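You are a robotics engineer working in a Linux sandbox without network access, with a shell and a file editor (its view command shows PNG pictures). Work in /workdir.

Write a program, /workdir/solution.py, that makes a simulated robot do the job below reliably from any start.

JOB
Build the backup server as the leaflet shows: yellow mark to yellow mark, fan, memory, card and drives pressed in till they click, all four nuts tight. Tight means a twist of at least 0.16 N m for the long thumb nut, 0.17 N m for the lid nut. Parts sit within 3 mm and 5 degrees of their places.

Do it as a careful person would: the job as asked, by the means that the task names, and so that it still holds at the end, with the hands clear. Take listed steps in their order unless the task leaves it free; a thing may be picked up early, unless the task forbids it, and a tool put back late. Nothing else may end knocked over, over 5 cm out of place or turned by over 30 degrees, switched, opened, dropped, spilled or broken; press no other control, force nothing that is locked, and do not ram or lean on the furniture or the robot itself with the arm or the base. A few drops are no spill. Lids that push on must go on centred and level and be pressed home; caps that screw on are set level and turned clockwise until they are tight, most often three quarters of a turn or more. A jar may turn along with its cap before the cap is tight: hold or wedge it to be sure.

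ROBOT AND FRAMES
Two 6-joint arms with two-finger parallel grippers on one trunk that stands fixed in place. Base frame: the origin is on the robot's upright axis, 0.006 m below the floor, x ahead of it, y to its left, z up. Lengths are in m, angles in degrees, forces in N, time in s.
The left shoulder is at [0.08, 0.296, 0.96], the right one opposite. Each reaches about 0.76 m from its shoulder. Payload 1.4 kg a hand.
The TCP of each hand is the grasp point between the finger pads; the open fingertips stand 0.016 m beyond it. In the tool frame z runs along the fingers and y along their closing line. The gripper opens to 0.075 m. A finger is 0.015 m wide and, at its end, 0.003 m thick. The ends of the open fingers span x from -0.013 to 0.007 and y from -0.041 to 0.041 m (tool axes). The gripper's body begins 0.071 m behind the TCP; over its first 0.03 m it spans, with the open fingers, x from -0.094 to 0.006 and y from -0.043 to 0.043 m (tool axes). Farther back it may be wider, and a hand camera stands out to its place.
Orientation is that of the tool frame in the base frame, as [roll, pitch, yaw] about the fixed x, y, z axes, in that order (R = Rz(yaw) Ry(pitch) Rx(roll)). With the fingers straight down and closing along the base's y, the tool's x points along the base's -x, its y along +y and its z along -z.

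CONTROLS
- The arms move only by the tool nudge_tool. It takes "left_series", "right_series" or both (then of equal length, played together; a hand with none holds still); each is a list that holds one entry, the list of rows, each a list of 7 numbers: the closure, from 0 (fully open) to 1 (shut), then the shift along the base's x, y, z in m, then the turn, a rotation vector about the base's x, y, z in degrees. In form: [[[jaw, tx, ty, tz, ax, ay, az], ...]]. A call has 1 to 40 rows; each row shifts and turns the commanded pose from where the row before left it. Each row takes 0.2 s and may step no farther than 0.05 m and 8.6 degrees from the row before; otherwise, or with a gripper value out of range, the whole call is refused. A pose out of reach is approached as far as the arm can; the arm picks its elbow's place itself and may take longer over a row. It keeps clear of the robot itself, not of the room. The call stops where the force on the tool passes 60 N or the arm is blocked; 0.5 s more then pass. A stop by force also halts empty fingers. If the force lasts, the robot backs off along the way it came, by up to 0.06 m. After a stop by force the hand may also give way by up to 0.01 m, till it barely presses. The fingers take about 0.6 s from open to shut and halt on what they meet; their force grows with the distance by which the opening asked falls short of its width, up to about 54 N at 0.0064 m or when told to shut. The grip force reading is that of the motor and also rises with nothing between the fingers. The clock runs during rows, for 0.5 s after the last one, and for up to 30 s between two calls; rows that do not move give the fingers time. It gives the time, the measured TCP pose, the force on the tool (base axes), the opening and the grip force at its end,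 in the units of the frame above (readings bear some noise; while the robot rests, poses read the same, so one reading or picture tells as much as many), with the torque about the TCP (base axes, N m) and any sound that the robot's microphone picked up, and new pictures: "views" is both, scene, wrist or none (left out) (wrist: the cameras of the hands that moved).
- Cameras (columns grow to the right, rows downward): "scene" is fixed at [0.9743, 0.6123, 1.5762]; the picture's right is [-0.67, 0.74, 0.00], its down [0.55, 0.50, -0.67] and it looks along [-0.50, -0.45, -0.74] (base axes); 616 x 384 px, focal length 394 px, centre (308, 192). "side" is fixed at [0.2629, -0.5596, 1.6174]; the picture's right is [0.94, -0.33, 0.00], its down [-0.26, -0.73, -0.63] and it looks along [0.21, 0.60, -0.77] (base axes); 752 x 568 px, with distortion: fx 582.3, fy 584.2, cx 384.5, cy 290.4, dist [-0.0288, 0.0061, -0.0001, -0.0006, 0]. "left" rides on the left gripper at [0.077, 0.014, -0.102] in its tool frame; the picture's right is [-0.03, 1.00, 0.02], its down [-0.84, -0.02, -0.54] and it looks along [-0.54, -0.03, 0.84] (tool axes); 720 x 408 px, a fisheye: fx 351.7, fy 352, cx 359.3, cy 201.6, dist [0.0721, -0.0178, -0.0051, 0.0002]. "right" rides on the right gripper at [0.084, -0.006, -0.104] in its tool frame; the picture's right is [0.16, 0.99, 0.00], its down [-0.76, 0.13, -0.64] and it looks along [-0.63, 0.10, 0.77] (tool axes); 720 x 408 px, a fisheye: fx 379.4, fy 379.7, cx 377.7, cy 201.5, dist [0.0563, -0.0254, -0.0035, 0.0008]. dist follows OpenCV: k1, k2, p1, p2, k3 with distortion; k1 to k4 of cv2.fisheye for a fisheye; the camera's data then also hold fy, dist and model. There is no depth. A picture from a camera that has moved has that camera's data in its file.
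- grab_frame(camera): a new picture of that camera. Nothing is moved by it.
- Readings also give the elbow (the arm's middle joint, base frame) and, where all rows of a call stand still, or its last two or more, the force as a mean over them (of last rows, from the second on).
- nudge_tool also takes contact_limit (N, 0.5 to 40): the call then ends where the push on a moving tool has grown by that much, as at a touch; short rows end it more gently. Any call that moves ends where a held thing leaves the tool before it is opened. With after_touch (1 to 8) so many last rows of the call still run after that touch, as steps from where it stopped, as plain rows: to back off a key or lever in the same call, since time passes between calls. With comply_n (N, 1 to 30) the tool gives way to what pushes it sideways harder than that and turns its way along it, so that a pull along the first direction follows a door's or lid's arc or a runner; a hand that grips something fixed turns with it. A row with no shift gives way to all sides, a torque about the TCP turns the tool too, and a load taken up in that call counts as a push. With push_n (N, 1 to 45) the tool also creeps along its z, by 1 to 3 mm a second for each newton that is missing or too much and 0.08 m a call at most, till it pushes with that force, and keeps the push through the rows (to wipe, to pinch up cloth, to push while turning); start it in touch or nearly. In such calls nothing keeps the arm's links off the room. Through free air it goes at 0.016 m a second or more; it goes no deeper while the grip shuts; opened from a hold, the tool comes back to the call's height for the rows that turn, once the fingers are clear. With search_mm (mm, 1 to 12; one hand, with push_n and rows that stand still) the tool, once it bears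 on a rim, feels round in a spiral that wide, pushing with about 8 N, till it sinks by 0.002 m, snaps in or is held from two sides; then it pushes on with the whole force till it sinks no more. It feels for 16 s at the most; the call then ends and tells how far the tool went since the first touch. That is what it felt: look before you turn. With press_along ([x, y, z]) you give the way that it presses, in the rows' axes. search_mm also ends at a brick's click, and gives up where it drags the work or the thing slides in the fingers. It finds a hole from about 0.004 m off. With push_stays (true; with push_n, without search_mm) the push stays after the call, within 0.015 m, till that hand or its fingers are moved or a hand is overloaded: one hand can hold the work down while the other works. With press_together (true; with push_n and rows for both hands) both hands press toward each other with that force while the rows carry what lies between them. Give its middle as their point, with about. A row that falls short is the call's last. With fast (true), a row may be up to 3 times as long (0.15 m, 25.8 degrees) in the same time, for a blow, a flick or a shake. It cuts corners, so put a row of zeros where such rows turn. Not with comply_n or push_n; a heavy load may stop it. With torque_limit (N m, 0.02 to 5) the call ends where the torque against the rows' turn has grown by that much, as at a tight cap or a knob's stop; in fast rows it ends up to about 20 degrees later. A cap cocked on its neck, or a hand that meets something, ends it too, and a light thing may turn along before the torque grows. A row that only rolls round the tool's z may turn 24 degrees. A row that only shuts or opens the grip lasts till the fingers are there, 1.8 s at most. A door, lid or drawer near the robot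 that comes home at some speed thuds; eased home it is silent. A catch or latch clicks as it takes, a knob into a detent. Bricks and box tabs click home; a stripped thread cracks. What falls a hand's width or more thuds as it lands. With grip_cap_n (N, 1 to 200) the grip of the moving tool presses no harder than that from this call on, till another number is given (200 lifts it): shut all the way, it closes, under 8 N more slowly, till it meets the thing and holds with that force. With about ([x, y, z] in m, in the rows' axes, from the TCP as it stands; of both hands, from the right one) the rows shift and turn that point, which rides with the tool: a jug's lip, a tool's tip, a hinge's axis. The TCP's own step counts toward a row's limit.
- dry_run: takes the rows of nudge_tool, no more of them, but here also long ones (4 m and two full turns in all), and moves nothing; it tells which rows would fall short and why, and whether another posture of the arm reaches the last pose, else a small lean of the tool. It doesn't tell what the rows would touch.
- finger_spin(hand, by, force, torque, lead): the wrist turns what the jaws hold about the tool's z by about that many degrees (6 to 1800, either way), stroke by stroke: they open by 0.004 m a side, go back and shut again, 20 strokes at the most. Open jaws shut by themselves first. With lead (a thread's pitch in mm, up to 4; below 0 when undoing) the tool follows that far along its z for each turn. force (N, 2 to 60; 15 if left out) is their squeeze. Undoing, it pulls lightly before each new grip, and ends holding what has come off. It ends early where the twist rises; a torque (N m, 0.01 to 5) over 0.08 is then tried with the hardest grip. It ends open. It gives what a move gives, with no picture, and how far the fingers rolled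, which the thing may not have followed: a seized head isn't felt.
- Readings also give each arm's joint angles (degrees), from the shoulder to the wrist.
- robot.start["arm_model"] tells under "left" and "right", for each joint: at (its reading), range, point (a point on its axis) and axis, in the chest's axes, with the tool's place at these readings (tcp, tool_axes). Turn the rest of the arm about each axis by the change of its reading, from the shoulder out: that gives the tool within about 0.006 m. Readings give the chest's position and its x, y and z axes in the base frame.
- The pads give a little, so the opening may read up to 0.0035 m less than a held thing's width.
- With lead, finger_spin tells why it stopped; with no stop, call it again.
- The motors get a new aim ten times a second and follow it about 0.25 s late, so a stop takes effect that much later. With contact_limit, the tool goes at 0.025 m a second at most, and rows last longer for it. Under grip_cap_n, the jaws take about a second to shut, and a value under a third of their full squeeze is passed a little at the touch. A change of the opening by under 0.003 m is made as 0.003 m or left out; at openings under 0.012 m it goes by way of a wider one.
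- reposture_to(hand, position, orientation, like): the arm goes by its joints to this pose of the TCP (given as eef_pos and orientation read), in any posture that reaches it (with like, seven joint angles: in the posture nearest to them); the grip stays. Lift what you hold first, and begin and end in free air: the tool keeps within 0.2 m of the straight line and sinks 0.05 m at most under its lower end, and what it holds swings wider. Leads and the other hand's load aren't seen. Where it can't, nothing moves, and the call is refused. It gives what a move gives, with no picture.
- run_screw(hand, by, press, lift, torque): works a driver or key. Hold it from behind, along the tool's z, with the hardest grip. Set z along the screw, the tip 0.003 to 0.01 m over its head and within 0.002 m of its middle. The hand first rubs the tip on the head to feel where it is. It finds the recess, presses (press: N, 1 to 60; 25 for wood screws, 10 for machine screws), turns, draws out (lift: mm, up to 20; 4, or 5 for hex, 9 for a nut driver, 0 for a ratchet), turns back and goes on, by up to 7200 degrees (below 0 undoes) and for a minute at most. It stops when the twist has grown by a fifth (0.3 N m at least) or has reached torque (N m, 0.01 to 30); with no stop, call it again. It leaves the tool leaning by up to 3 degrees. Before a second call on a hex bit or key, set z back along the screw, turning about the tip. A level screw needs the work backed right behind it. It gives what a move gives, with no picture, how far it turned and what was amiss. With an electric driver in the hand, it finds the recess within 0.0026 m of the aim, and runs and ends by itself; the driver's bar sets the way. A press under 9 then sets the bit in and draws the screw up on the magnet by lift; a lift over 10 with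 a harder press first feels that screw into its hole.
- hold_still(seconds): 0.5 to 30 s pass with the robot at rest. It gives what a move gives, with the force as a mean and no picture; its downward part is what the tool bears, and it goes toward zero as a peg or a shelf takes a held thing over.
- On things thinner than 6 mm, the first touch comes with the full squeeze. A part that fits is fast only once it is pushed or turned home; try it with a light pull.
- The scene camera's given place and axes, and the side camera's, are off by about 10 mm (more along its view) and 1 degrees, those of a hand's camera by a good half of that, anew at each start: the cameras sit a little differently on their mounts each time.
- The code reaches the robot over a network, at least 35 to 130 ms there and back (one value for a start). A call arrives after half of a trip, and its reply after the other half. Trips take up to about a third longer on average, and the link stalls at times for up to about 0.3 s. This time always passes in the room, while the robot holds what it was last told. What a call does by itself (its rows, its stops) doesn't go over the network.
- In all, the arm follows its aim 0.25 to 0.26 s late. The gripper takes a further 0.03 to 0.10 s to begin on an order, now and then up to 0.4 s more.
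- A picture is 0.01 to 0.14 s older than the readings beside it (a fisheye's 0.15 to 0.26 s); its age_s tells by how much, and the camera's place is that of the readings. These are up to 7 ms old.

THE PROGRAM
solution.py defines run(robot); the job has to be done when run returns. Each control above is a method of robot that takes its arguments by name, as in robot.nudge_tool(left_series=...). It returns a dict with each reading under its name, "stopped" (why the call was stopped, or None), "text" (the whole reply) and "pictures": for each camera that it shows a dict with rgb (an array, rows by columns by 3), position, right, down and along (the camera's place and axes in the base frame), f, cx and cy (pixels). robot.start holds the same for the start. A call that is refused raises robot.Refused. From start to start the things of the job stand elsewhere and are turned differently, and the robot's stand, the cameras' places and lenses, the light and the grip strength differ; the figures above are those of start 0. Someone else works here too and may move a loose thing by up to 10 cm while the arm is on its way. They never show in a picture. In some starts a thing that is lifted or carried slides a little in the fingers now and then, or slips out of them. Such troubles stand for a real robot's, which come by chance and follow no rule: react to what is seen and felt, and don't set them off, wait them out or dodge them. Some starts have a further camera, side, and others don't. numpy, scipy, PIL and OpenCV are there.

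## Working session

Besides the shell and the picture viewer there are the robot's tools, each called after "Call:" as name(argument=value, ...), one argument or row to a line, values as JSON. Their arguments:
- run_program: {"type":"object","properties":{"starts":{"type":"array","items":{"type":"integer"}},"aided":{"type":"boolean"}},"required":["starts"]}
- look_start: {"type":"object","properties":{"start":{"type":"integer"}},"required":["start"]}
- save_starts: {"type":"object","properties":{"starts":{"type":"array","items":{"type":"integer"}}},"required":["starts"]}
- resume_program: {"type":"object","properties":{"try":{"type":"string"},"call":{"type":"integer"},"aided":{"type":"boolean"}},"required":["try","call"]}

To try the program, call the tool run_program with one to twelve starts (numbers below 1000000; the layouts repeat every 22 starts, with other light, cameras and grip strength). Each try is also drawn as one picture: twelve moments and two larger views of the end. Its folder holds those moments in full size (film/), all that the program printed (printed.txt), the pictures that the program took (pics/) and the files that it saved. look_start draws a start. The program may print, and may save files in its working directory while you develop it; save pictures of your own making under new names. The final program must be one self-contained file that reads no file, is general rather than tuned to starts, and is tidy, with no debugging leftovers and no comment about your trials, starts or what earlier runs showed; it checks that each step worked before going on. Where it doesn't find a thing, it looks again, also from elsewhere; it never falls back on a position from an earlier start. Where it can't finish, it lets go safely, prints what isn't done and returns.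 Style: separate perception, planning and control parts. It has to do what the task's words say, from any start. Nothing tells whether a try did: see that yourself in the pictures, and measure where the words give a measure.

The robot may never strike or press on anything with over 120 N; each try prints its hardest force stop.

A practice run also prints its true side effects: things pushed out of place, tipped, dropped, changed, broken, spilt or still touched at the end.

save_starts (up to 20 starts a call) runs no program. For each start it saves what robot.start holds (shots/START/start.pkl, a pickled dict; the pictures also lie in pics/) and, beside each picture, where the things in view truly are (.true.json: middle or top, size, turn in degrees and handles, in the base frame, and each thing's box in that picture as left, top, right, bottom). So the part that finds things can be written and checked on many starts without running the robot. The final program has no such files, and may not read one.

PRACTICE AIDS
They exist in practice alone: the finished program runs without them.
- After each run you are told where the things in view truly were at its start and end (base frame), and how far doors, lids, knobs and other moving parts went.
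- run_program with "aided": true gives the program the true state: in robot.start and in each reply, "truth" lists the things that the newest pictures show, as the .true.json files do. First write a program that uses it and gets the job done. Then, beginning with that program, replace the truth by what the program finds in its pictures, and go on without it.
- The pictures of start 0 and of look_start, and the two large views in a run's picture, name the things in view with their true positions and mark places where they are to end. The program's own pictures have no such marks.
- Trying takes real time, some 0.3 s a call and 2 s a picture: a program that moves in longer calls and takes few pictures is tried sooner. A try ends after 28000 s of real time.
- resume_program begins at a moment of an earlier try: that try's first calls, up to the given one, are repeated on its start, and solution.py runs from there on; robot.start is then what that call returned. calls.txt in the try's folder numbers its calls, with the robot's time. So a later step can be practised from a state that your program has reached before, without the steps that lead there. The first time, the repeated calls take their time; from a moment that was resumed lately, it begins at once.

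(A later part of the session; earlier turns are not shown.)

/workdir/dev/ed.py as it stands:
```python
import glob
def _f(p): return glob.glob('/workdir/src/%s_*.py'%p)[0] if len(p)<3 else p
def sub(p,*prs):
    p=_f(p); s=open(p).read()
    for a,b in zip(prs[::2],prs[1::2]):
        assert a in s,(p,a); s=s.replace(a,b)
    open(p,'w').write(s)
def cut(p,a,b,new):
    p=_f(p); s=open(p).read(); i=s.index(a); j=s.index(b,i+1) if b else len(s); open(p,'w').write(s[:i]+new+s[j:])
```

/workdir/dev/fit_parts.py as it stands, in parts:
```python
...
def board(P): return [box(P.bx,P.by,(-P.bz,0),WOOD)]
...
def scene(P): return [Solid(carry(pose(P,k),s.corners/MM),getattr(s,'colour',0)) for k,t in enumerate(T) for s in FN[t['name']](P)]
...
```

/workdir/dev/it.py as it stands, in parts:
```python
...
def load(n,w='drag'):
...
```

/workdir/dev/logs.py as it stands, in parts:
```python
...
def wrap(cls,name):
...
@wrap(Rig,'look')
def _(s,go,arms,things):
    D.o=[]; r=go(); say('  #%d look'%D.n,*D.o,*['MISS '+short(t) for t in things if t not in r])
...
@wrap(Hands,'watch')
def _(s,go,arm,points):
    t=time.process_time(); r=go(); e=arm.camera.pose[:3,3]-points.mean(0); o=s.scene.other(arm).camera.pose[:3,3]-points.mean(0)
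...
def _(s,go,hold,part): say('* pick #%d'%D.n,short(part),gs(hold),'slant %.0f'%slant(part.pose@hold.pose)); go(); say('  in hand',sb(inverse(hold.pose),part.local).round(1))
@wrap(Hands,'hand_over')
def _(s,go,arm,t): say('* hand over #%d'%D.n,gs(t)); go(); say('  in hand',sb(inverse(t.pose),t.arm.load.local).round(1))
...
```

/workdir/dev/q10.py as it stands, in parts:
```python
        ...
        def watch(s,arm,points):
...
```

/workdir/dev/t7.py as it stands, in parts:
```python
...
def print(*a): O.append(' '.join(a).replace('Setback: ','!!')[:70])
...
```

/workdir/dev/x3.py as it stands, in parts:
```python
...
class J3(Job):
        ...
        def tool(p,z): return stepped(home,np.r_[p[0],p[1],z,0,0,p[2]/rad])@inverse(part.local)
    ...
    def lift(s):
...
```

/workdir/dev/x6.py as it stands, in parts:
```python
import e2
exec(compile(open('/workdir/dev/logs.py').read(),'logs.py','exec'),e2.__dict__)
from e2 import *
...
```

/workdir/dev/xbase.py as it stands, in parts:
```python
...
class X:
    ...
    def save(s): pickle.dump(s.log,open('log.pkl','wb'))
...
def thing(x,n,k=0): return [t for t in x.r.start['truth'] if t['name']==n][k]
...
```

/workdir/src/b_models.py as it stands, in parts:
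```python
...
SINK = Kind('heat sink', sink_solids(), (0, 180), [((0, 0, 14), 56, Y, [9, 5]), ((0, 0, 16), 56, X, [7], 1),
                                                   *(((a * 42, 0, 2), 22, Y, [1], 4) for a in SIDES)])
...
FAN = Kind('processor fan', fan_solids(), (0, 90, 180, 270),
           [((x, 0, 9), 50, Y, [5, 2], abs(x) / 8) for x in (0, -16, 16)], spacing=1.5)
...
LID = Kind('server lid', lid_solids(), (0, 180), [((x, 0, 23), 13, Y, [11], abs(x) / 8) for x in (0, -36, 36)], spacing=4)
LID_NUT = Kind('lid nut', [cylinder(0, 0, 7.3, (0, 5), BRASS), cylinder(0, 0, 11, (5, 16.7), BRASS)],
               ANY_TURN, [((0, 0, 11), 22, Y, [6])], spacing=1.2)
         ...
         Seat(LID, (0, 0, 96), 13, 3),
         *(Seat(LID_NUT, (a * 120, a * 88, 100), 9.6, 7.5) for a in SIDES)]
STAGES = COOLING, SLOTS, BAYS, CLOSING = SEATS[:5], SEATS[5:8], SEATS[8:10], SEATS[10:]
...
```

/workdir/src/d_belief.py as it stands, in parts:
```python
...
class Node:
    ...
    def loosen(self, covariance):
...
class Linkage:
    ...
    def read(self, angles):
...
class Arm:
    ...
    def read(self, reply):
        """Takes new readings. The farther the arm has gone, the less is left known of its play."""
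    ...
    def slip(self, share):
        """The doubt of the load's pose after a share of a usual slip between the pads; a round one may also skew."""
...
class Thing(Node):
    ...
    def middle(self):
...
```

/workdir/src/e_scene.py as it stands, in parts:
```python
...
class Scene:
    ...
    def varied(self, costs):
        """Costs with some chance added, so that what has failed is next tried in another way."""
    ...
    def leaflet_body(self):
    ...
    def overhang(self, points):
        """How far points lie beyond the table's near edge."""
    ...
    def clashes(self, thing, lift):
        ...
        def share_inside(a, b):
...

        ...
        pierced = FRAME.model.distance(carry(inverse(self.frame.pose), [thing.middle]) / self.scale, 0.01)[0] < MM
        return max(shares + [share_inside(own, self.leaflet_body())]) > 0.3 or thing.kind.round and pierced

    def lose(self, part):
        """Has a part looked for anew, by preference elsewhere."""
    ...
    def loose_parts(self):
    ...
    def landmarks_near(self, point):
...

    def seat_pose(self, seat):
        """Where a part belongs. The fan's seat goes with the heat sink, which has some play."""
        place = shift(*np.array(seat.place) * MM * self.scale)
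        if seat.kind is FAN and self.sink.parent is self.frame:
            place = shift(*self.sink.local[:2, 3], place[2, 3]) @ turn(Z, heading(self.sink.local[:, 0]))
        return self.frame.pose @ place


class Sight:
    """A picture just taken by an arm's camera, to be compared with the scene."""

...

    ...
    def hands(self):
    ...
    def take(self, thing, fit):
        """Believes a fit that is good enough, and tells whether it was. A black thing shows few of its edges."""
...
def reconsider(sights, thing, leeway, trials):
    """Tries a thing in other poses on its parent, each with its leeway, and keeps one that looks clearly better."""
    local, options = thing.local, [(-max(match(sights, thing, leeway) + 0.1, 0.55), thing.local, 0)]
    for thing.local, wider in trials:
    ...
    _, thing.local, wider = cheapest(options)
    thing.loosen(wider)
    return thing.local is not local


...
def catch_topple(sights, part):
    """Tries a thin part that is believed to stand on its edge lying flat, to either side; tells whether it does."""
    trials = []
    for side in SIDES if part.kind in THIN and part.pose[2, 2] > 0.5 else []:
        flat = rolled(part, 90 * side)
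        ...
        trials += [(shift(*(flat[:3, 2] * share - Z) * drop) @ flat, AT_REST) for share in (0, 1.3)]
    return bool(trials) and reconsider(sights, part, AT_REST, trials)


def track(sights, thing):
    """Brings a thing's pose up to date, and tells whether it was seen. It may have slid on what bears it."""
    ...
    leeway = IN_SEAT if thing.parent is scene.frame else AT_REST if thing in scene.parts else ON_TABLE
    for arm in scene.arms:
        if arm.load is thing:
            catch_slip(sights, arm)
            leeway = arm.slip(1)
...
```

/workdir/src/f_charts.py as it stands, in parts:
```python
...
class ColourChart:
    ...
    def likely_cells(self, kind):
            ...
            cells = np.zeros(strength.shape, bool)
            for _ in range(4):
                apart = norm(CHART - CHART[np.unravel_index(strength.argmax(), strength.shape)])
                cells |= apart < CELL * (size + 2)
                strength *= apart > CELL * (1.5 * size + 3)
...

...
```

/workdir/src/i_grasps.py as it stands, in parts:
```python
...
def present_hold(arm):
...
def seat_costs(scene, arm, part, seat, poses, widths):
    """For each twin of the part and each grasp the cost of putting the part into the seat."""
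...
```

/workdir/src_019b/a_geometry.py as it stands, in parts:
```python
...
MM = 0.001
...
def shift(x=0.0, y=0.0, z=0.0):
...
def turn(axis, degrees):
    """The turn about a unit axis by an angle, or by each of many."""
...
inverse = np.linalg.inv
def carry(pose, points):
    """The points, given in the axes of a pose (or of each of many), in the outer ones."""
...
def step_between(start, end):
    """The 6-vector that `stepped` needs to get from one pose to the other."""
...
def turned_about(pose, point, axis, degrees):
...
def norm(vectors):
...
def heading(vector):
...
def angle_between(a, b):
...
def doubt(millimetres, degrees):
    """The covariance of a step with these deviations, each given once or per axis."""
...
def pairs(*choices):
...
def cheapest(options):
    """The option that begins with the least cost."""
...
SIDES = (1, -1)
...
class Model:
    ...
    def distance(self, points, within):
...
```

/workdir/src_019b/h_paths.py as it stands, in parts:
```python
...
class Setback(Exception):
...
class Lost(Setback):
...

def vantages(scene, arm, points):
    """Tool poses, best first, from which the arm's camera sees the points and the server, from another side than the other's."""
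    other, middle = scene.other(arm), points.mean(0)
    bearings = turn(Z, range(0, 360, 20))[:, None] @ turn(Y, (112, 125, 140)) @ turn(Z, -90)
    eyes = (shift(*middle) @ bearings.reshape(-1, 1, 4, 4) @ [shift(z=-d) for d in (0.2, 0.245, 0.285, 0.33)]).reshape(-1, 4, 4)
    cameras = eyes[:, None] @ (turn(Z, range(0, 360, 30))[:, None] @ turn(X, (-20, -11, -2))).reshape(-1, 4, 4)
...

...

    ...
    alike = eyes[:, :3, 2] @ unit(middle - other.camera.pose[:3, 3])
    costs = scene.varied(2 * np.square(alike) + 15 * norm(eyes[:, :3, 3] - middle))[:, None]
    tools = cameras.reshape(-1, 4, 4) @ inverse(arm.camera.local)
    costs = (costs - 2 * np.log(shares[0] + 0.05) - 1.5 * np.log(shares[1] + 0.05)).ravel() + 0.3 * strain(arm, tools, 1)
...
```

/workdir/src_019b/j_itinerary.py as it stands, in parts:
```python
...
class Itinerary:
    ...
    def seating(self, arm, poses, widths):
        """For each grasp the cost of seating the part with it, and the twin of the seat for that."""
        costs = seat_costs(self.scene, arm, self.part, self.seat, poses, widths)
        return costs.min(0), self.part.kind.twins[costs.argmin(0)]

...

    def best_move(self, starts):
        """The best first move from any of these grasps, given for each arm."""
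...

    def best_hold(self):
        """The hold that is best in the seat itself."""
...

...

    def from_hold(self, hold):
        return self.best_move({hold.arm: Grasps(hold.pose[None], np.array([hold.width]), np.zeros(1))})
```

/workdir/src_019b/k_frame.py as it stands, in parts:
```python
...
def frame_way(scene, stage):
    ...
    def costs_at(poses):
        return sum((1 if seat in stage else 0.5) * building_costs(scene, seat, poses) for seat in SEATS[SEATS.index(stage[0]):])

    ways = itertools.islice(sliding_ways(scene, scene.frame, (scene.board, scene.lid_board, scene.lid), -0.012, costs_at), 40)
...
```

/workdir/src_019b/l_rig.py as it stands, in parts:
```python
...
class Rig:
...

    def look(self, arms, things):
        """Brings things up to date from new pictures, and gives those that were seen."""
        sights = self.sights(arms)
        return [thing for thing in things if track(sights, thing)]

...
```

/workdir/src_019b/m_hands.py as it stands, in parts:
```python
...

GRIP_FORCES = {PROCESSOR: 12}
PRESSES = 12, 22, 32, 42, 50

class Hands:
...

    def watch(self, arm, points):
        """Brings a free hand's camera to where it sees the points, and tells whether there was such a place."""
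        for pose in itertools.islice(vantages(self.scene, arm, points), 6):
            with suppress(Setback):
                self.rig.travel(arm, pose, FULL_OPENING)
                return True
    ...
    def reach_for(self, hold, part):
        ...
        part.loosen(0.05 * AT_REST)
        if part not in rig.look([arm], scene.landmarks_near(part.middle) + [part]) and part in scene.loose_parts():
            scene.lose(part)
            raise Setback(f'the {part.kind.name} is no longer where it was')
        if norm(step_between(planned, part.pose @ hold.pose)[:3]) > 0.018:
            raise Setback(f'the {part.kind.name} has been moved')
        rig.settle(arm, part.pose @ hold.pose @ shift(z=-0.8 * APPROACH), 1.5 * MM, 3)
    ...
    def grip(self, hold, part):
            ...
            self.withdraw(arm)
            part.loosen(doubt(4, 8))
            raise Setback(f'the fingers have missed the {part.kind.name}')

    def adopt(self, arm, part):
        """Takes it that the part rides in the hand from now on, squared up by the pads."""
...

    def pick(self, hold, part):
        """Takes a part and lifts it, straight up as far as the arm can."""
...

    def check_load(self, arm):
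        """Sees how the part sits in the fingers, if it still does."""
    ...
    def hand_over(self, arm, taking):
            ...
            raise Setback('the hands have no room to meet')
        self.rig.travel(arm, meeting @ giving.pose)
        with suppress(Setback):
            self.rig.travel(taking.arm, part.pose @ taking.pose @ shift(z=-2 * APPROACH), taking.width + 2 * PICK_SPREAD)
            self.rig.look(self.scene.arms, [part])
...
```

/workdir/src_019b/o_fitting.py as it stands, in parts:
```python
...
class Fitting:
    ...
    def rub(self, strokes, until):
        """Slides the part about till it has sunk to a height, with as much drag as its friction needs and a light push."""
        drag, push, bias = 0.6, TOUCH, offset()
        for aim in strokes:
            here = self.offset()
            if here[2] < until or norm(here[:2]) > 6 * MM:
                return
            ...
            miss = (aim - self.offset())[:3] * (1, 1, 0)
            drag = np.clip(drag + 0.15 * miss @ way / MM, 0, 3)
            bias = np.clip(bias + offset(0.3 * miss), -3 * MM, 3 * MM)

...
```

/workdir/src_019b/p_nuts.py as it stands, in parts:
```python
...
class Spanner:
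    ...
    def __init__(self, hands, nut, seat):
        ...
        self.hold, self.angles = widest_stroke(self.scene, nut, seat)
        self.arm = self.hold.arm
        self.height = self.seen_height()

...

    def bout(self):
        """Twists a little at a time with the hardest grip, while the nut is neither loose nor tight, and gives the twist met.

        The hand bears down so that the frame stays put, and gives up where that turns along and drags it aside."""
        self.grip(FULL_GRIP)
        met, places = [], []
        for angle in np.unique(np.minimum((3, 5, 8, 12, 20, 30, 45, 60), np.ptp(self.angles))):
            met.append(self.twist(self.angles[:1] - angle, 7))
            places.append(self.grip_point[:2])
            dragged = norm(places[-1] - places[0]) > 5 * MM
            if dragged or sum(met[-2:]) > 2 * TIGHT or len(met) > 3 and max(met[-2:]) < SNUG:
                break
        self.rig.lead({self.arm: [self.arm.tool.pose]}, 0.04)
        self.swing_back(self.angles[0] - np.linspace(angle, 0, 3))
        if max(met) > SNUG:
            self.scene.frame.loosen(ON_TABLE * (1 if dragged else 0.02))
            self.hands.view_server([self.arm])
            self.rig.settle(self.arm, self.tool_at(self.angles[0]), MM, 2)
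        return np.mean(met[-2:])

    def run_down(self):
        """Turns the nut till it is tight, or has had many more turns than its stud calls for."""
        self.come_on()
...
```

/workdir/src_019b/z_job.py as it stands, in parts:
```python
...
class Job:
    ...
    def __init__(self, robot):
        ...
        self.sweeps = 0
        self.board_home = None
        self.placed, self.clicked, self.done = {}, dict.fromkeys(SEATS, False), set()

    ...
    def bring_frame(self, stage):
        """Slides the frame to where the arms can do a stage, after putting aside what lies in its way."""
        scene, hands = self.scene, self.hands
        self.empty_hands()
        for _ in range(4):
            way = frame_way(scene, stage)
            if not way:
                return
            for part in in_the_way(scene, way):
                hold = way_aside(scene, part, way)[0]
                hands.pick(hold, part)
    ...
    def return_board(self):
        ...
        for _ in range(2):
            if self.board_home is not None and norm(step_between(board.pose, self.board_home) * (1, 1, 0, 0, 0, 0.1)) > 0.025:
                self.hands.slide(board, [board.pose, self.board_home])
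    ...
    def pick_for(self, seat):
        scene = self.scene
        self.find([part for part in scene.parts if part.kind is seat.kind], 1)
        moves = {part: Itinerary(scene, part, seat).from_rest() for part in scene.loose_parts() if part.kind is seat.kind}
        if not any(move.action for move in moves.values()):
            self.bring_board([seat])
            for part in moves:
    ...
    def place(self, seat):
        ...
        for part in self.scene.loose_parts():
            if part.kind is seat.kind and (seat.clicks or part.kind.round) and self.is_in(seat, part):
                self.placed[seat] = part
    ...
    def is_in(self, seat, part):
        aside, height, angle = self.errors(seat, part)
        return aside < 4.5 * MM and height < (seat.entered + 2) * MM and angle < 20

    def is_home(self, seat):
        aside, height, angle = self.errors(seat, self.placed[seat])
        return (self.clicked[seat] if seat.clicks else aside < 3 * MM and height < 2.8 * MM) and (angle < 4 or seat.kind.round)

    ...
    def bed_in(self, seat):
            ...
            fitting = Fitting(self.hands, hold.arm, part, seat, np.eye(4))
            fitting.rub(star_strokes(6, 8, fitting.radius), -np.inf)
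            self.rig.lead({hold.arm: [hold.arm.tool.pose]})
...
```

```bash
cd /workdir/dev; cat > tmp.py <<'E'
from ed import *
sub('m', '''    def watch(self, arm, points):
        """Brings a free hand's camera to where it sees the points, and tells whether there was such a place."""
        for pose in itertools.islice(vantages(self.scene, arm, points), 6):''',
'''    def watch(self, arm, points, facing=np.zeros(3)):
        """Brings a free hand's camera to where it sees the points, and tells whether there was such a place."""
        for pose in itertools.islice(vantages(self.scene, arm, points, facing), 6):''',
'''        if part not in rig.look([arm], scene.landmarks_near(part.middle) + [part]) and part in scene.loose_parts():
            scene.lose(part)
            raise Setback(f'the {part.kind.name} is no longer where it was')
        if norm(step_between(planned, part.pose @ hold.pose)[:3]) > 0.018:
''','''        loose = part in scene.loose_parts()
        if part not in rig.look([arm], scene.landmarks_near(part.middle) + [part], [part] * loose) and loose:
            scene.lose(part)
            raise Setback(f'the {part.kind.name} is no longer where it was')
        if distance(planned, part.pose @ hold.pose, 0.03) > 0.02:
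''',
'''            part.loosen(doubt(4, 8))
            raise Setback''','''            part.loosen(doubt(4, 8))
            if part in self.scene.loose_parts():
                part.parent = None
            raise Setback''',
'''        with suppress(Setback):
            self.rig.travel(taking.arm, part.pose''','''        if part.kind in ON_EDGE and self.watch(taking.arm, outposts(part), arm.tool.pose[:3, 1]):
            self.rig.look(self.scene.arms, [part])
        with suppress(Setback):
            self.rig.travel(taking.arm, part.pose''',
'''        self.rig.travel(arm, meeting @ giving.pose)
''','''        self.rig.travel(arm, meeting @ giving.pose)
        part.loosen(arm.slip(0.5))
''')
cut('m','    def pick(self, hold, part):','    def check_load','''    def lift(self, arm, rocking):
        """Lifts the load, straight up as far as the arm can and rocking it by some degrees; tells whether it came free."""
        poses = [raised(arm, arm.tool.pose, height, 0) for height in (0.012, 0.024, 0.036)]
        rocked = [turned_about(pose, arm.load.pose[:3, 3], pose[:3, 0], side * rocking) for pose, side in pairs(poses, (1, -1, 0))]
        self.rig.lead({arm: rocked if rocking else poses}, 0.007)
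        return arm.load.kind not in ON_EDGE or poses[-1][2, 3] - arm.tool.pose[2, 3] < 0.014

    def pick(self, hold, part):
        """Takes a part and lifts it. One that sticks, or slides far in the fingers, is stood back and gripped anew."""
        rig, arm, support, rocking = self.rig, hold.arm, part.parent, 0
        self.take(hold, part)
        low, rest, held = arm.tool.pose, part.pose, part.local
        for play in 0.008, 0.012, np.inf:
            if self.lift(arm, rocking):
                self.check_load(arm)
                if distance(inverse(held), inverse(part.local), 0.025) < play:
                    return
            else:
                rocking += 3
            rig.lead({arm: [shift(z=0.01) @ low, shift(z=3 * MM) @ low]}, 0.005)
            rig.shut(arm, SLACK_GRIP)
            rig.settle(arm, low, MM, 3)
            rig.shut(arm, GRIP_FORCES.get(part.kind, FULL_GRIP))
            part.put(support, rest, doubt(2, 3))
            self.adopt(arm, part)
        self.let_go(arm, support, PICK_SPREAD)
        raise Setback(f'the {part.kind.name} sticks where it stands')

''')
sub('m','GRIP_FORCES = {PROCESSOR: 12}','GRIP_FORCES = {PROCESSOR: 12}\nSLACK_GRIP = 1.5')
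sub('l','''    def look(self, arms, things):
        """Brings things up to date from new pictures, and gives those that were seen."""
        sights = self.sights(arms)
        return [thing for thing in things if track(sights, thing)]''','''    def look(self, arms, things, unsteady=()):
        """Brings things up to date from new pictures, and gives those that were seen. The unsteady ones may have toppled."""
        sights = self.sights(arms)
        return [thing for thing in things if track(sights, thing, thing in unsteady)]''')
sub('e','''def track(sights, thing):''','''def track(sights, thing, unsteady):''',
'''    for arm in scene.arms:
        if arm.load is thing:
            catch_slip''','''    if unsteady and thing.kind in THIN and thing.pose[2, 2] > 0.5:
        catch_topple(sights, thing)
    for arm in scene.arms:
        if arm.load is thing:
            catch_slip''',
'''lying flat, to either side; tells whether it does."""''','''lying flat, to either side."""''',
'''    for side in SIDES if part.kind in THIN and part.pose[2, 2] > 0.5 else []:''','''    for side in SIDES:''',
'''    return bool(trials) and reconsider(sights, part, AT_REST, trials)''','''    reconsider(sights, part, AT_REST, trials)''',
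'''    local, options = thing.local, [(-max''','''    options = [(-max''',
'''    thing.loosen(wider)
    return thing.local is not local
''','''    thing.loosen(wider)
''',
'''        return max(shares + [share_inside(own, self.leaflet_body())]) > 0.3 or thing.kind.round and pierced''',
'''        alike = sum(part.found and part.kind is thing.kind and norm(part.middle - thing.middle) < 8 * MM for part in self.parts)
        return max(shares + [share_inside(own, self.leaflet_body())]) > 0.3 or thing.kind.round and pierced or alike > 1''')
cut('e','    def seat_pose(self, seat):','class Sight','''    def seat_pose(self, seat):
        """Where a part belongs. The fan's seat goes with the heat sink and the lid nuts' with the lid, which have some play."""
        place, base = np.array(seat.place) * MM * self.scale, {FAN: self.sink, LID_NUT: self.lid}.get(seat.kind)
        if base is None or base.parent is not self.frame:
            return self.frame.pose @ shift(*place)
        place -= np.array(SEATS[self.parts.index(base)].place) * MM * self.scale
        return self.frame.pose @ shift(*base.local[:3, 3]) @ turn(Z, (heading(base.local[:, 0]) + 90) % 180 - 90) @ shift(*place)


''')
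sub('b','100), 9.6, 7.5)','100), 9.6, 6)')
sub('h','''def vantages(scene, arm, points):
    """Tool poses, best first, from which the arm's camera sees the points and the server, from another side than the other's."""''',
'''def vantages(scene, arm, points, facing):
    """Tool poses, best first, from which the arm's camera sees the points and the server.

    It had best look along the facing line, if there is one, and from another side than the other camera."""''',
'(112, 125, 140)','(112, 125, 140, 155)','(0.2, 0.245, 0.285, 0.33)','(0.2, 0.245, 0.285, 0.33, 0.4, 0.48)',
'''    costs = scene.varied(2 * np.square(alike) + 15 * norm(eyes[:, :3, 3] - middle))[:, None]
''','''    costs = 2 * np.square(alike) - 4 * abs(eyes[:, :3, 2] @ facing) + 1.5 * (eyes[:, 2, 2] < -0.8)
    costs = scene.varied(costs + 15 * norm(eyes[:, :3, 3] - middle))[:, None]
''')
sub('j','costs = seat_costs(self.scene, arm, self.part, self.seat, poses, widths)','costs = self.scene.varied(seat_costs(self.scene, arm, self.part, self.seat, poses, widths))')
cut('j','    def best_move(self, starts):','    def best_hold','''    def best_move(self, starts, reluctance=0):
        """The best first move from any of these grasps, given for each arm. Seating at once costs the reluctance more."""
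        moves = [Move(np.inf, None, None, None)]
        floor = self.least + min((grasps.costs.min() for grasps in starts.values()), default=np.inf)
        for (action, detours), arm in pairs(((SEAT, 0), (STAND, 1.2), (HAND_OVER, 2), (LAY, 3)), starts):
            if cheapest(moves).cost > floor + detours * DETOUR and (action == SEAT or self.part.kind in DETOURS[action]):
                moves += [move._replace(cost=move.cost + reluctance * (action == SEAT))
                          for move in itertools.islice(self.moves(action, arm, starts[arm]), 1)]
        return cheapest(moves)

''')
sub('j','''    def from_hold(self, hold):
        return self.best_move({hold.arm: Grasps(hold.pose[None], np.array([hold.width]), np.zeros(1))})''',
'''    def from_hold(self, hold, has_failed):
        return self.best_move({hold.arm: Grasps(hold.pose[None], np.array([hold.width]), np.zeros(1))}, 5 * DETOUR * has_failed)''')
sub('k','''        return sum((1 if seat in stage else 0.5) * building_costs(scene, seat, poses) for seat in SEATS[SEATS.index(stage[0]):])
''','''        costs = sum((1 if seat in stage else 0.5) * building_costs(scene, seat, poses) for seat in SEATS[SEATS.index(stage[0]):])
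        return costs + HOPELESS * (scene.overhang(carry(poses, FRAME.model.corners * scene.scale)).max(-1) > 5 * MM)
''')
sub('o','0.15 * miss @ way / MM, 0, 3)','0.15 * miss @ way / MM, 0, 2.2)','offset(0.3 * miss), -3 * MM, 3 * MM)','offset(0.3 * miss), -2.5 * MM, 2.5 * MM)',
'''        drag, push, bias = 0.6, TOUCH, offset()
''','''        drag, push, bias, farthest = 0.6, TOUCH, offset(), max(6 * MM, norm(self.offset()[:2]) + 2 * MM)
''','norm(here[:2]) > 6 * MM:','norm(here[:2]) > farthest:')
sub('z','''        scene, hands = self.scene, self.hands
        for _ in range(6):
            if not any(arm.load for arm in scene.arms):
                self.pick_for(seat)
            arm, = (arm for arm in scene.arms if arm.load)
            move = Itinerary(scene, arm.load, seat).from_hold(present_hold(arm))
''','''        scene, hands = self.scene, self.hands
        has_failed = scene.variety > 1 and any(arm.load for arm in scene.arms)
        for moves_made in range(6):
            if not any(arm.load for arm in scene.arms):
                self.pick_for(seat)
            arm, = (arm for arm in scene.arms if arm.load)
            move = Itinerary(scene, arm.load, seat).from_hold(present_hold(arm), has_failed and not moves_made)
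''',
'''        self.find([part for part in scene.parts if part.kind is seat.kind], 1)
''','''        self.find([part for part in scene.parts if part.kind is seat.kind], 1)
        if distance(self.frame_place, scene.frame.pose, 0.12) > 0.03:
            self.bring_frame([seat])
''',
'''        for _ in range(4):
            way = frame_way(scene, stage)
''','''        for _ in range(4):
            self.frame_place, way = scene.frame.pose, frame_way(scene, stage)
''','self.board_home = None\n','self.frame_place = self.board_home = None\n',
'''norm(step_between(board.pose, self.board_home) * (1, 1, 0, 0, 0, 0.1)) > 0.025''','''distance(board.pose, self.board_home, 0.1) > 0.025''',
'''        return aside < 4.5 * MM and height < (seat.entered + 2) * MM and angle < 20''',
'''        return aside < (12 if seat.kind is PROCESSOR else 4.5) * MM and height < (seat.entered + 2) * MM and angle < 20''',
'''        aside, height, angle = self.errors(seat, self.placed[seat])
        return (self.clicked[seat] if seat.clicks else aside < 3 * MM and height < 2.8 * MM) and (angle < 4 or seat.kind.round)''',
'''        """A part that has clicked, and still seems to lean after it has been set upright, gets the benefit of the doubt."""
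        aside, height, angle = self.errors(seat, self.placed[seat])
        if seat.clicks:
            return self.clicked[seat] and angle < 4 + 1.5 * self.scene.variety
        return aside < 3 * MM and height < 2.8 * MM and (angle < 4 or seat.kind.round)''',
'''            fitting.rub(star_strokes(6, 8, fitting.radius), -np.inf)''',
'''            fitting.rub([offset()] * int(fitting.miss(offset()) / (2.5 * MM)) + list(star_strokes(4, 8, fitting.radius)), -np.inf)''',
"if part.kind is seat.kind and (seat.clicks or part.kind.round) and self.is_in(seat, part):","if part.kind is seat.kind and seat.kind not in (SINK, LID) and self.is_in(seat, part):")
cut('p','    def bout(self):','    def run_down','''    def bout(self):
        """Twists a little at a time with the hardest grip, while the nut is neither loose nor tight, and gives the twist met.

        The hand bears down so that the frame stays put, and harder the next time if that has turned along."""
        self.grip(FULL_GRIP)
        met, places, frame, stood = [], [], self.scene.frame, self.scene.frame.pose
        for angle in np.unique(np.minimum((3, 5, 8, 12, 20, 30, 45, 60), np.ptp(self.angles))):
            met.append(self.twist(self.angles[:1] - angle, self.bearing))
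            places.append(self.grip_point[:2])
            dragged = norm(places[-1] - places[0]) > 5 * MM
            if dragged or np.mean([0, *met][-2:]) > (TIGHT if angle < 20 else FIRM) or len(met) > 3 and max(met[-2:]) < SNUG:
                break
        self.rig.lead({self.arm: [self.arm.tool.pose]}, 0.04)
        self.swing_back(self.angles[0] - np.linspace(angle, 0, 3))
        if max(met) > SNUG:
            frame.loosen(ON_TABLE * (1 if dragged else 0.02))
            self.hands.view_server([self.arm])
            self.rig.settle(self.arm, self.tool_at(self.angles[0]), MM, 2)
            self.bearing = min(self.bearing + 6 * (distance(stood, frame.pose, 0.1) > 7 * MM), 19)
        return np.mean(met[-2:])

''')
sub('p','''        self.arm = self.hold.arm
''','''        self.arm, self.bearing = self.hold.arm, 7
''')
sub('/workdir/dev/logs.py','def _(s,go,arms,things):','def _(s,go,arms,things,*a):','def _(s,go,arm,points):','def _(s,go,arm,points,*a):',
"@wrap(Hands,'hand_over')","@wrap(Hands,'lift')\ndef _(s,go,arm,rock):\n    z=arm.tool.pose[2,3]; r=go(); say('  lift' if r else '!! STUCK',rock,'%.0f'%((arm.tool.pose[2,3]-z)*1e3)); return r\n@wrap(Rig,'shut')\ndef _(s,go,arm,f):\n    if f<2: say('!! REGRIP #%d'%D.n)\n    go()\n@wrap(Hands,'hand_over')")
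E
PYTHONPATH=. python tmp.py; grep -n "^def \|^class " ../src/a_geometry.py | cut -c1-100; grep -n "distance" ../src/*.py | cut -c1-170; grep -n "norm(step_between" ../src/*.py | cut -c1-200; sed -n '/^def step_between/,/^def /p;/^def turned_about/,/^def /p' ../src/a_geometry.py
```

```text
23:def shift(x=0.0, y=0.0, z=0.0):
29:def turn(axis, degrees):
40:def carry(pose, points):
46:def stepped(pose, step):
54:def step_between(start, end):
63:def steps_through(poses):
67:def between(start, end, count):
73:def turned_about(pose, point, axis, degrees):
77:def norm(vectors):
81:def unit(vectors):
85:def heading(vector):
89:def angle_between(a, b):
93:def wrapped(degrees):
97:def lever(offsets):
107:def swung(offset):
112:def step_axes(pose):
117:def doubt(millimetres, degrees):
122:def pairs(*choices):
126:def cheapest(options):
131:def thinned(points, cell):
138:class Solid:
155:def box(xs, ys, zs, colour, plain=False):
161:def prism(outline, zs, colour, plain=False, rounding=0.0):
165:def cylinder(x, y, radius, zs, colour, plain=False):
170:class Model:
../src/a_geometry.py:213:    def distance(self, points, within):
../src/a_geometry.py:239:        points = points[self.distance(points, cell) > -0.5 * MM]
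../src/e_scene.py:64:            return np.mean(b.model.distance(points, 0.01) < 2 * MM)
../src/e_scene.py:69:        pierced = FRAME.model.distance(carry(inverse(self.frame.pose), [thing.middle]) / self.scale, 0.01)[0] < MM
../src/f_charts.py:146:            layer[near] *= thing.kind.model.distance(points, 0.01)[:, None] > 0.007
../src/h_paths.py:80:            apart = model.distance(carry(inverse(pose), flat[near, :3]) / scale, (NEAR + radii.max()) / scale)
../src/h_paths.py:124:    """A tool pose by its bearing and distance from the arm's root, mirrored for the left arm."""
../src/m_hands.py:60:        if distance(planned, part.pose @ hold.pose, 0.03) > 0.02:
../src/m_hands.py:109:                if distance(inverse(held), inverse(part.local), 0.025) < play:
../src/p_nuts.py:83:            self.bearing = min(self.bearing + 6 * (distance(stood, frame.pose, 0.1) > 7 * MM), 19)
../src/z_job.py:68:            if self.board_home is not None and distance(board.pose, self.board_home, 0.1) > 0.025:
../src/z_job.py:90:        if distance(self.frame_place, scene.frame.pose, 0.12) > 0.03:
../src/k_frame.py:35:                              or norm(step_between(rider.pose, scene.seat_pose(seat))[:3]) > 0.01]
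../src/k_frame.py:68:    legs = [between(a, b, int(norm(step_between(a, b) * (1, 1, 0, 0, 0, 0.15)) / 0.012) + 1) for a, b in zip(way, way[1:])]
../src/k_frame.py:177:        if norm(step_between(left.pose, right.pose)[:3]) > 0.1:
../src/l_rig.py:129:        if self.fell_short and norm(step_between(arm.tool.pose, goal)[:3]) > 0.02:
../src/l_rig.py:157:            if norm(step_between(arm.tool.pose, goal) * (1, 1, 0.5, 0.06, 0.06, 0.06)) > tolerance:
../src/m_hands.py:20:        if norm(step_between(arm.tool.pose, pose)[:3]) > 0.03:
../src/m_hands.py:66:        if norm(step_between(arm.tool.pose, part.pose @ hold.pose)[:3] * (1, 1, 0.6)) > 5 * MM:
../src/m_hands.py:185:            if not rig.look([arm], [thing]) or norm(step_between(way[0], thing.pose)[:3]) > 0.025:
def step_between(start, end):
    """The 6-vector that `stepped` needs to get from one pose to the other."""
    m = end[:3, :3] @ start[:3, :3].T
    spin = 0.5 * np.array([m[2, 1] - m[1, 2], m[0, 2] - m[2, 0], m[1, 0] - m[0, 1]])
    if np.trace(m) < 2.99999:
        spin = cv2.Rodrigues(m)[0][:, 0]
    return np.concatenate([end[:3, 3] - start[:3, 3], spin])


def steps_through(poses):
def turned_about(pose, point, axis, degrees):
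    return shift(*point) @ turn(axis, degrees) @ shift(*-np.asarray(point)) @ pose


def norm(vectors):
```

```bash
cd /workdir/dev; cat > tmp.py <<'E'
from ed import *
sub('a','def steps_through(poses):','''def separation(a, b, radius=0.0):
    """How far two poses are apart, for a thing of that radius."""
    return norm(step_between(a, b) * np.repeat([1, radius], 3))


def steps_through(poses):''')
for f in 'm','p','z': 
    p=glob.glob('/workdir/src/%s_*.py'%f)[0]; s=open(p).read(); open(p,'w').write(s.replace(' distance(',' separation(').replace('(distance(','(separation('))
sub('k','norm(step_between(rider.pose, scene.seat_pose(seat))[:3])','separation(rider.pose, scene.seat_pose(seat))','norm(step_between(a, b) * (1, 1, 0, 0, 0, 0.15))','separation(a, b, 0.15)','norm(step_between(left.pose, right.pose)[:3])','separation(left.pose, right.pose)')
sub('l','norm(step_between(arm.tool.pose, goal)[:3])','separation(arm.tool.pose, goal)')
sub('m','norm(step_between(arm.tool.pose, pose)[:3])','separation(arm.tool.pose, pose)','norm(step_between(way[0], thing.pose)[:3])','separation(way[0], thing.pose)')
E
PYTHONPATH=. python tmp.py; cat t7.py; cat e2.py | head -20; ls sc | head -50 | tr '\n' ' '
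```

```text
# whole job on a kinematic fake, from found scenes
from e2 import *
import e2
exec(open('logs.py').read().split('D.o=[]')[0])
O=[]; say=lambda *a:None
def g(h): return '%s(%.0f,%.0f)'%(h.arm.name[0],slant(h.pose),1e3*norm(carry(h.pose,FINGERTIPS)[:2]))
Rig.look=lambda s,a,t:list(t)
Job.look_round=lambda s:O.append('SURVEY')
@wrap(Hands,'reach_for')
def _(s,go,hold,part):
    D.width=hold.width; l=inverse(hold.pose); w=norm(sb(l,squared(part.kind,l))[3:]); O.append(g(hold)+('w%.0f'%w if w>3 else '')); go()
@wrap(Hands,'slide')
def _(s,go,th,way):
    D.width=th.kind.pinches[0].width*MM; O.append(('FRAME %.2f,%.2f,%.0f'%(*way[-1][:2,3],heading(way[-1][:,0]))) if th.kind is FRAME else 'BOARD %d,%d,%d'%tuple(sb(way[0],way[-1])[[0,1,5]]) if way[-1] is not D.j.board_home else 'back'); go()
    if way[-1] is not D.j.board_home: pickle.dump(s.scene,open(D.f.replace('found','drag'),'wb'))
@wrap(Hands,'set_down')
def _(s,go,arm,rest):
    p=arm.load; O.append('dn' if rest[2,2]>.5 else 'LAY'); go(); p.put(p.parent,rest,doubt(1,1))
@wrap(Hands,'hand_over')
def _(s,go,*a): O.append('=>'); go()
@wrap(Itinerary,'from_hold')
def _(s,go,h):
    r=go()
    if r.action=='seat' and r.cost>6: O.append('c%.0f'%r.cost)
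    return r
@wrap(Hands,'watch')
def _(s,go,*a):
    r=go()
    if not r: O.append('NOWATCH')
    return r
def rd(s):
    s.come_on(); s.hands.withdraw(s.arm)
    if np.ptp(s.angles)<140 or slant(s.hold.pose)>17: O.append('sp%d/%.0f'%(np.ptp(s.angles),slant(s.hold.pose)))
    return True
Spanner.run_down=rd
Fitting.sink=Fitting.lay=lambda s:s.rig.lead({s.arm:[s.tool_at(offset(),0)]})
Fitting.rub=lambda s,*a:s.sink(); 
def po(s,*a): s.rig.clicked=True
Fitting.press_in=po
Hands.press_on=po
_p=print
def print(*a): O.append(' '.join(a).replace('Setback: ','!!')[:70])
e2.print=print
def one(f):
    O.clear(); sc=pickle.load(open(f,'rb')); t0=time.process_time(); S0=Scene; e2.Scene=lambda st:sc; rb=FakeRobot(sc); j=Job(rb); e2.Scene=S0
    D.f=f; D.j=j; P=j.persist
    def persist(step,*a,tries=2):
        n=len(O); P(step,*a,tries=2)
        if step==j.install:
            seat=a[0]; o=O[n:]; del O[n:]
            if len(o)>1 or 'w' in ''.join(o): O.append('|%d:'%SEATS.index(seat)+' '.join(o))
            for a in sc.arms:
                if a.load: a.load.parent=None; a.load=None; j.rig.open(a)
            if seat not in j.placed: p=[p for p in sc.parts if p.kind is seat.kind and p.parent is not sc.frame][0]; p.put(sc.frame,sc.seat_pose(seat),doubt(1,1)); j.placed[seat]=p; j.clicked[seat]=seat.clicks
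        return True
    j.persist=persist
    try:
        sc.false_finds=[]; sc.random=np.random.default_rng(0); sc.variety=0
        Survey.load_board(types.SimpleNamespace(scene=sc)); j.build()
    except Exception: O.append('\n'.join(l for l in traceback.format_exc().split('\n')[-7:] if '^^' not in l))
    return '%s t%.0f cpu%.0f '%(f[-6:-3],rb.t,time.process_time()-t0)+' '.join(O)
if __name__=='__main__':
    from multiprocessing import Pool
    with Pool(2,maxtasksperchild=1) as p:
        for o in p.imap(one,sorted(f for a in sys.argv[1:] for f in glob.glob('/workdir/surv/found_%s.sc'%a))): _p(o,flush=True)
import sys,glob,os,time; sys.path.insert(0,'/workdir/dev')
os.environ.setdefault('OPENBLAS_NUM_THREADS','1')
from lg import *
cv2.setNumThreads(1)
for _f in sorted(glob.glob('/workdir/src/*.py')): exec(compile(open(_f).read(),_f,'exec'))
np.set_printoptions(precision=2,suppress=True,linewidth=200)
exec(open('/workdir/dev/aid.py').read())
exec(compile(open('/workdir/dev/harness.py').read(),'harness.py','exec'))
SURV=sorted((int(d.split('start')[1])%22,d.split('/')[-1]) for d in glob.glob('/workdir/runs/00[67]_start*'))
```

```bash
cd /workdir/dev; sed -i 's/Rig.look=lambda s,a,t:list(t)/Rig.look=lambda s,a,t,*u:list(t)/; s/^def _(s,go,h):/def _(s,go,h,*a):/' t7.py; ls ../surv | tr '\n' ' '; time python t7.py '?05' '?13' '?14' '?20' '?02' 2>&1 | cut -c1-700
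```

```text
a00.pkl a01.pkl a02.pkl a03.pkl a04.pkl a05.pkl a06.pkl a07.pkl a08.pkl a09.pkl a10.pkl a11.pkl a12.pkl a13.pkl a14.pkl a15.pkl a16.pkl a17.pkl a18.pkl a19.pkl a20.pkl a21.pkl b01.pkl b03.pkl b08.pkl b09.pkl b11.pkl b15.pkl b32.pkl b41.pkl drag_a00.sc drag_a01.sc drag_a02.sc drag_a03.sc drag_a04.sc drag_a05.sc drag_a06.sc drag_a07.sc drag_a08.sc drag_a09.sc drag_a10.sc drag_a11.sc drag_a12.sc drag_a13.sc drag_a14.sc drag_a15.sc drag_a16.sc drag_a17.sc drag_a18.sc drag_a19.sc drag_a20.sc drag_a21.sc found_a00.sc found_a01.sc found_a02.sc found_a03.sc found_a04.sc found_a05.sc found_a06.sc found_a07.sc found_a08.sc found_a09.sc found_a10.sc found_a11.sc found_a12.sc found_a13.sc found_a14.sc found_a15.sc found_a16.sc found_a17.sc found_a18.sc found_a19.sc found_a20.sc found_a21.sc found_b01.sc found_b03.sc found_b08.sc found_b09.sc found_b11.sc found_b15.sc found_b32.sc found_b41.sc a02 t784 cpu72 r(0,0) dn r(0,0) dn r(40,4) dn FRAME 0.53,-0.03,-169 FRAME 0.47,-0.01,-127 |2:r(90,5) LAY r(50,5) dn r(0,0) |3:r(50,5) c8 |7:r(10,36) => l(120,7) => r(140,31) => l(20,6) |10:!!no server lid was within reach. SURVEY !!no server lid was within reach.
a05 t782 cpu51 FRAME 0.43,0.08,-5 |1:r(42,5)w25 |2:r(50,5) dn r(20,2) |3:r(90,7) LAY r(50,5) dn r(0,0) BOARD -99,10,0 |7:r(90,33) => l(20,2) back BOARD -99,-50,48 back |11:l(20,2) sp120/25
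a13 t636 cpu46 l(0,0) dn FRAME 0.40,-0.02,-84 |3:r(100,5) LAY r(50,5) dn r(0,0) |4:!!no processor fan was within reach. SURVEY !!no processor fan was within reach. BOARD -49,0,0 back
a14 t600 cpu56 SURVEY SURVEY r(20,2) dn FRAME 0.52,-0.12,178 FRAME 0.45,-0.10,-134 |1:SURVEY !!no heat sink was within reach. SURVEY !!no heat sink was within reach. |3:r(90,7) LAY r(50,5) dn r(0,0) |4:r(8,1)w8 |10:!!no server lid was within reach. SURVEY !!no server lid was within reach. |12:!!no lid nut was within reach. SURVEY !!no lid nut was within reach.
a20 t722 cpu36 FRAME 0.46,0.14,179 |3:r(100,7) LAY l(50,5) c9 |4:r(50,15) dn l(20,1) BOARD -80,-9,-23 |7:l(40,9) c9 back BOARD -80,-10,0 back |12:l(20,2) sp105/25
real	2m15.986s
user	4m17.903s
sys	0m3.822s
```

```bash
cd /workdir/dev; ls ../shots | tr '\n' ' '; cat > q12.py <<'E'
from e2 import *
for n,kinds in ('a02',(LID,LID_NUT)),('a13',(FAN,)),('a14',(SINK,LID,LID_NUT)):
    sc=pickle.load(open('/workdir/surv/found_%s.sc'%n,'rb')); print(n,'table',sc.table.pose[2,3],'scale',sc.scale,'root',sc.arms[0].linkage.root, 'lid board',sc.lid_board.found and sc.lid_board.pose[:3,3])
    for p in sc.parts:
        if p.kind in kinds:
            if not p.found: print(' ',p.kind.name,'not found'); continue
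            print(' ',p.kind.name,p.middle.round(3),'yaw %.0f tilt %.0f'%(heading(p.pose[:,0]),angle_between(p.pose[:3,2],Z)),'r',[round(norm((p.middle-a.linkage.root)[:2]),3) for a in sc.arms])
E
python q12.py; sed -n '/^LID = /,/^[A-Z_]* = /p;/^FAN = /,/^[A-Z_]* = /p;/^SINK = /,/^[A-Z_]* = /p;/^LID_BOARD = /,/^[A-Z_]* = /p;/^LID_NUT = /,/^[A-Z_]* = /p' ../src/b_models.py; grep -n "Pinch" ../src/b_models.py | head -3; sed -n '/^def strain/,/^def /p' ../src/h_paths.py; grep -n "JOINT_LOW" ../src/*.py | head -2
python - <<'E'
from PIL import Image
import glob
ims=[Image.open(glob.glob('/workdir/shots/%d/pics/*scene.png'%k)[0]) for k in (2,13,14)]
W=Image.new('RGB',(616*2,384*2))
for i,m in enumerate(ims): W.paste(m,(616*(i%2),384*(i//2)))
W.save('/workdir/v/a.png')
E
```

```text
0 1 10 11 12 13 14 15 16 17 18 19 2 20 21 22 23 3 4 5 6 7 8 9 a02 table 0.7505139579484291 scale 1.0651962312501622 root [0.06 0.3  0.96] lid board [0.73 0.17 0.75]
  server lid [0.74 0.16 0.77] yaw 142 tilt 0 r [np.float64(0.69), np.float64(0.82)]
  lid nut [ 0.37 -0.01  0.76] yaw -1 tilt 2 r [np.float64(0.443), np.float64(0.425)]
  lid nut [0.48 0.14 0.76] yaw 4 tilt 2 r [np.float64(0.448), np.float64(0.607)]
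a13 table 0.7322275565367169 scale 1.0063555411434868 root [0.06 0.3  0.96] lid board [0.49 0.3  0.73]
  processor fan [ 0.74 -0.25  0.74] yaw 13 tilt 1 r [np.float64(0.879), np.float64(0.685)]
a14 table 0.7421504725242903 scale 0.9732263645383902 root [0.06 0.3  0.96] lid board [0.71 0.08 0.74]
  heat sink not found
  server lid [0.73 0.07 0.77] yaw 139 tilt 0 r [np.float64(0.714), np.float64(0.767)]
  lid nut [0.5  0.03 0.75] yaw 0 tilt 1 r [np.float64(0.516), np.float64(0.548)]
  lid nut [0.78 0.23 0.75] yaw 0 tilt 1 r [np.float64(0.726), np.float64(0.9)]
LID_BOARD = Kind('lid board', [box(110, 160, (0, 8.3), WOOD)], (0, 180), spacing=4)
PROCESSOR = Kind('processor', [box(18.75, 18.75, (0.8, 2.6), GREEN), box(15, 15, (2.6, 4.3), GREEN),
SINK = Kind('heat sink', sink_solids(), (0, 180), [((0, 0, 14), 56, Y, [9, 5]), ((0, 0, 16), 56, X, [7], 1),
                                                   *(((a * 42, 0, 2), 22, Y, [1], 4) for a in SIDES)])
THUMB_NUT = Kind('long thumb nut', [cylinder(0, 0, 7.9, (0, 1.9), RED), cylinder(0, 0, 5.3, (1.9, 29), RED),
FAN = Kind('processor fan', fan_solids(), (0, 90, 180, 270),
           [((x, 0, 9), 50, Y, [5, 2], abs(x) / 8) for x in (0, -16, 16)], spacing=1.5)
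MEMORY = Kind('memory module', [box(66.5, 0.75, (0, 9), GOLD), box((-52, 66.3), 3.15, (9, 33), BLUE),
LID = Kind('server lid', lid_solids(), (0, 180), [((x, 0, 23), 13, Y, [11], abs(x) / 8) for x in (0, -36, 36)], spacing=4)
LID_NUT = Kind('lid nut', [cylinder(0, 0, 7.3, (0, 5), BRASS), cylinder(0, 0, 11, (5, 16.7), BRASS)],
LID_NUT = Kind('lid nut', [cylinder(0, 0, 7.3, (0, 5), BRASS), cylinder(0, 0, 11, (5, 16.7), BRASS)],
               ANY_TURN, [((0, 0, 11), 22, Y, [6])], spacing=1.2)
THIN = MEMORY, CARD
15:Pinch = namedtuple('Pinch', 'middle width line bites cost', defaults=[0.0])
27:        self.pinches = [Pinch(*pinch) for pinch in pinches]
def strain(arm, poses, reserve=0.5):
    """A cost that grows near the joints' limits; it is infinite where less than the reserve is left."""
    angles = arm.linkage.angles_for(poses)
    slack = np.minimum(angles - JOINT_LOW, JOINT_HIGH - angles) / (2, 3, 3, 2, 3, 3)
    stretch = 1 - np.cos(np.radians(np.maximum(angles[..., 2], 0) / 2)) / np.cos(np.radians(JOINT_LOW[2] / 2))
    slack[..., 2] = np.minimum(slack[..., 2], stretch * (UPPER_ARM + FOREARM) / (5 * MM))
    return np.where(slack.min(-1) >= reserve, 4 * np.exp(-0.55 * np.maximum(slack, 0)).sum(-1), np.inf)


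def outward(arm, point):
../src/d_belief.py:114:JOINT_LOW = np.array([-69, -60, 8, -74, -88, -117.5])
../src/h_paths.py:112:    slack = np.minimum(angles - JOINT_LOW, JOINT_HIGH - angles) / (2, 3, 3, 2, 3, 3)
```

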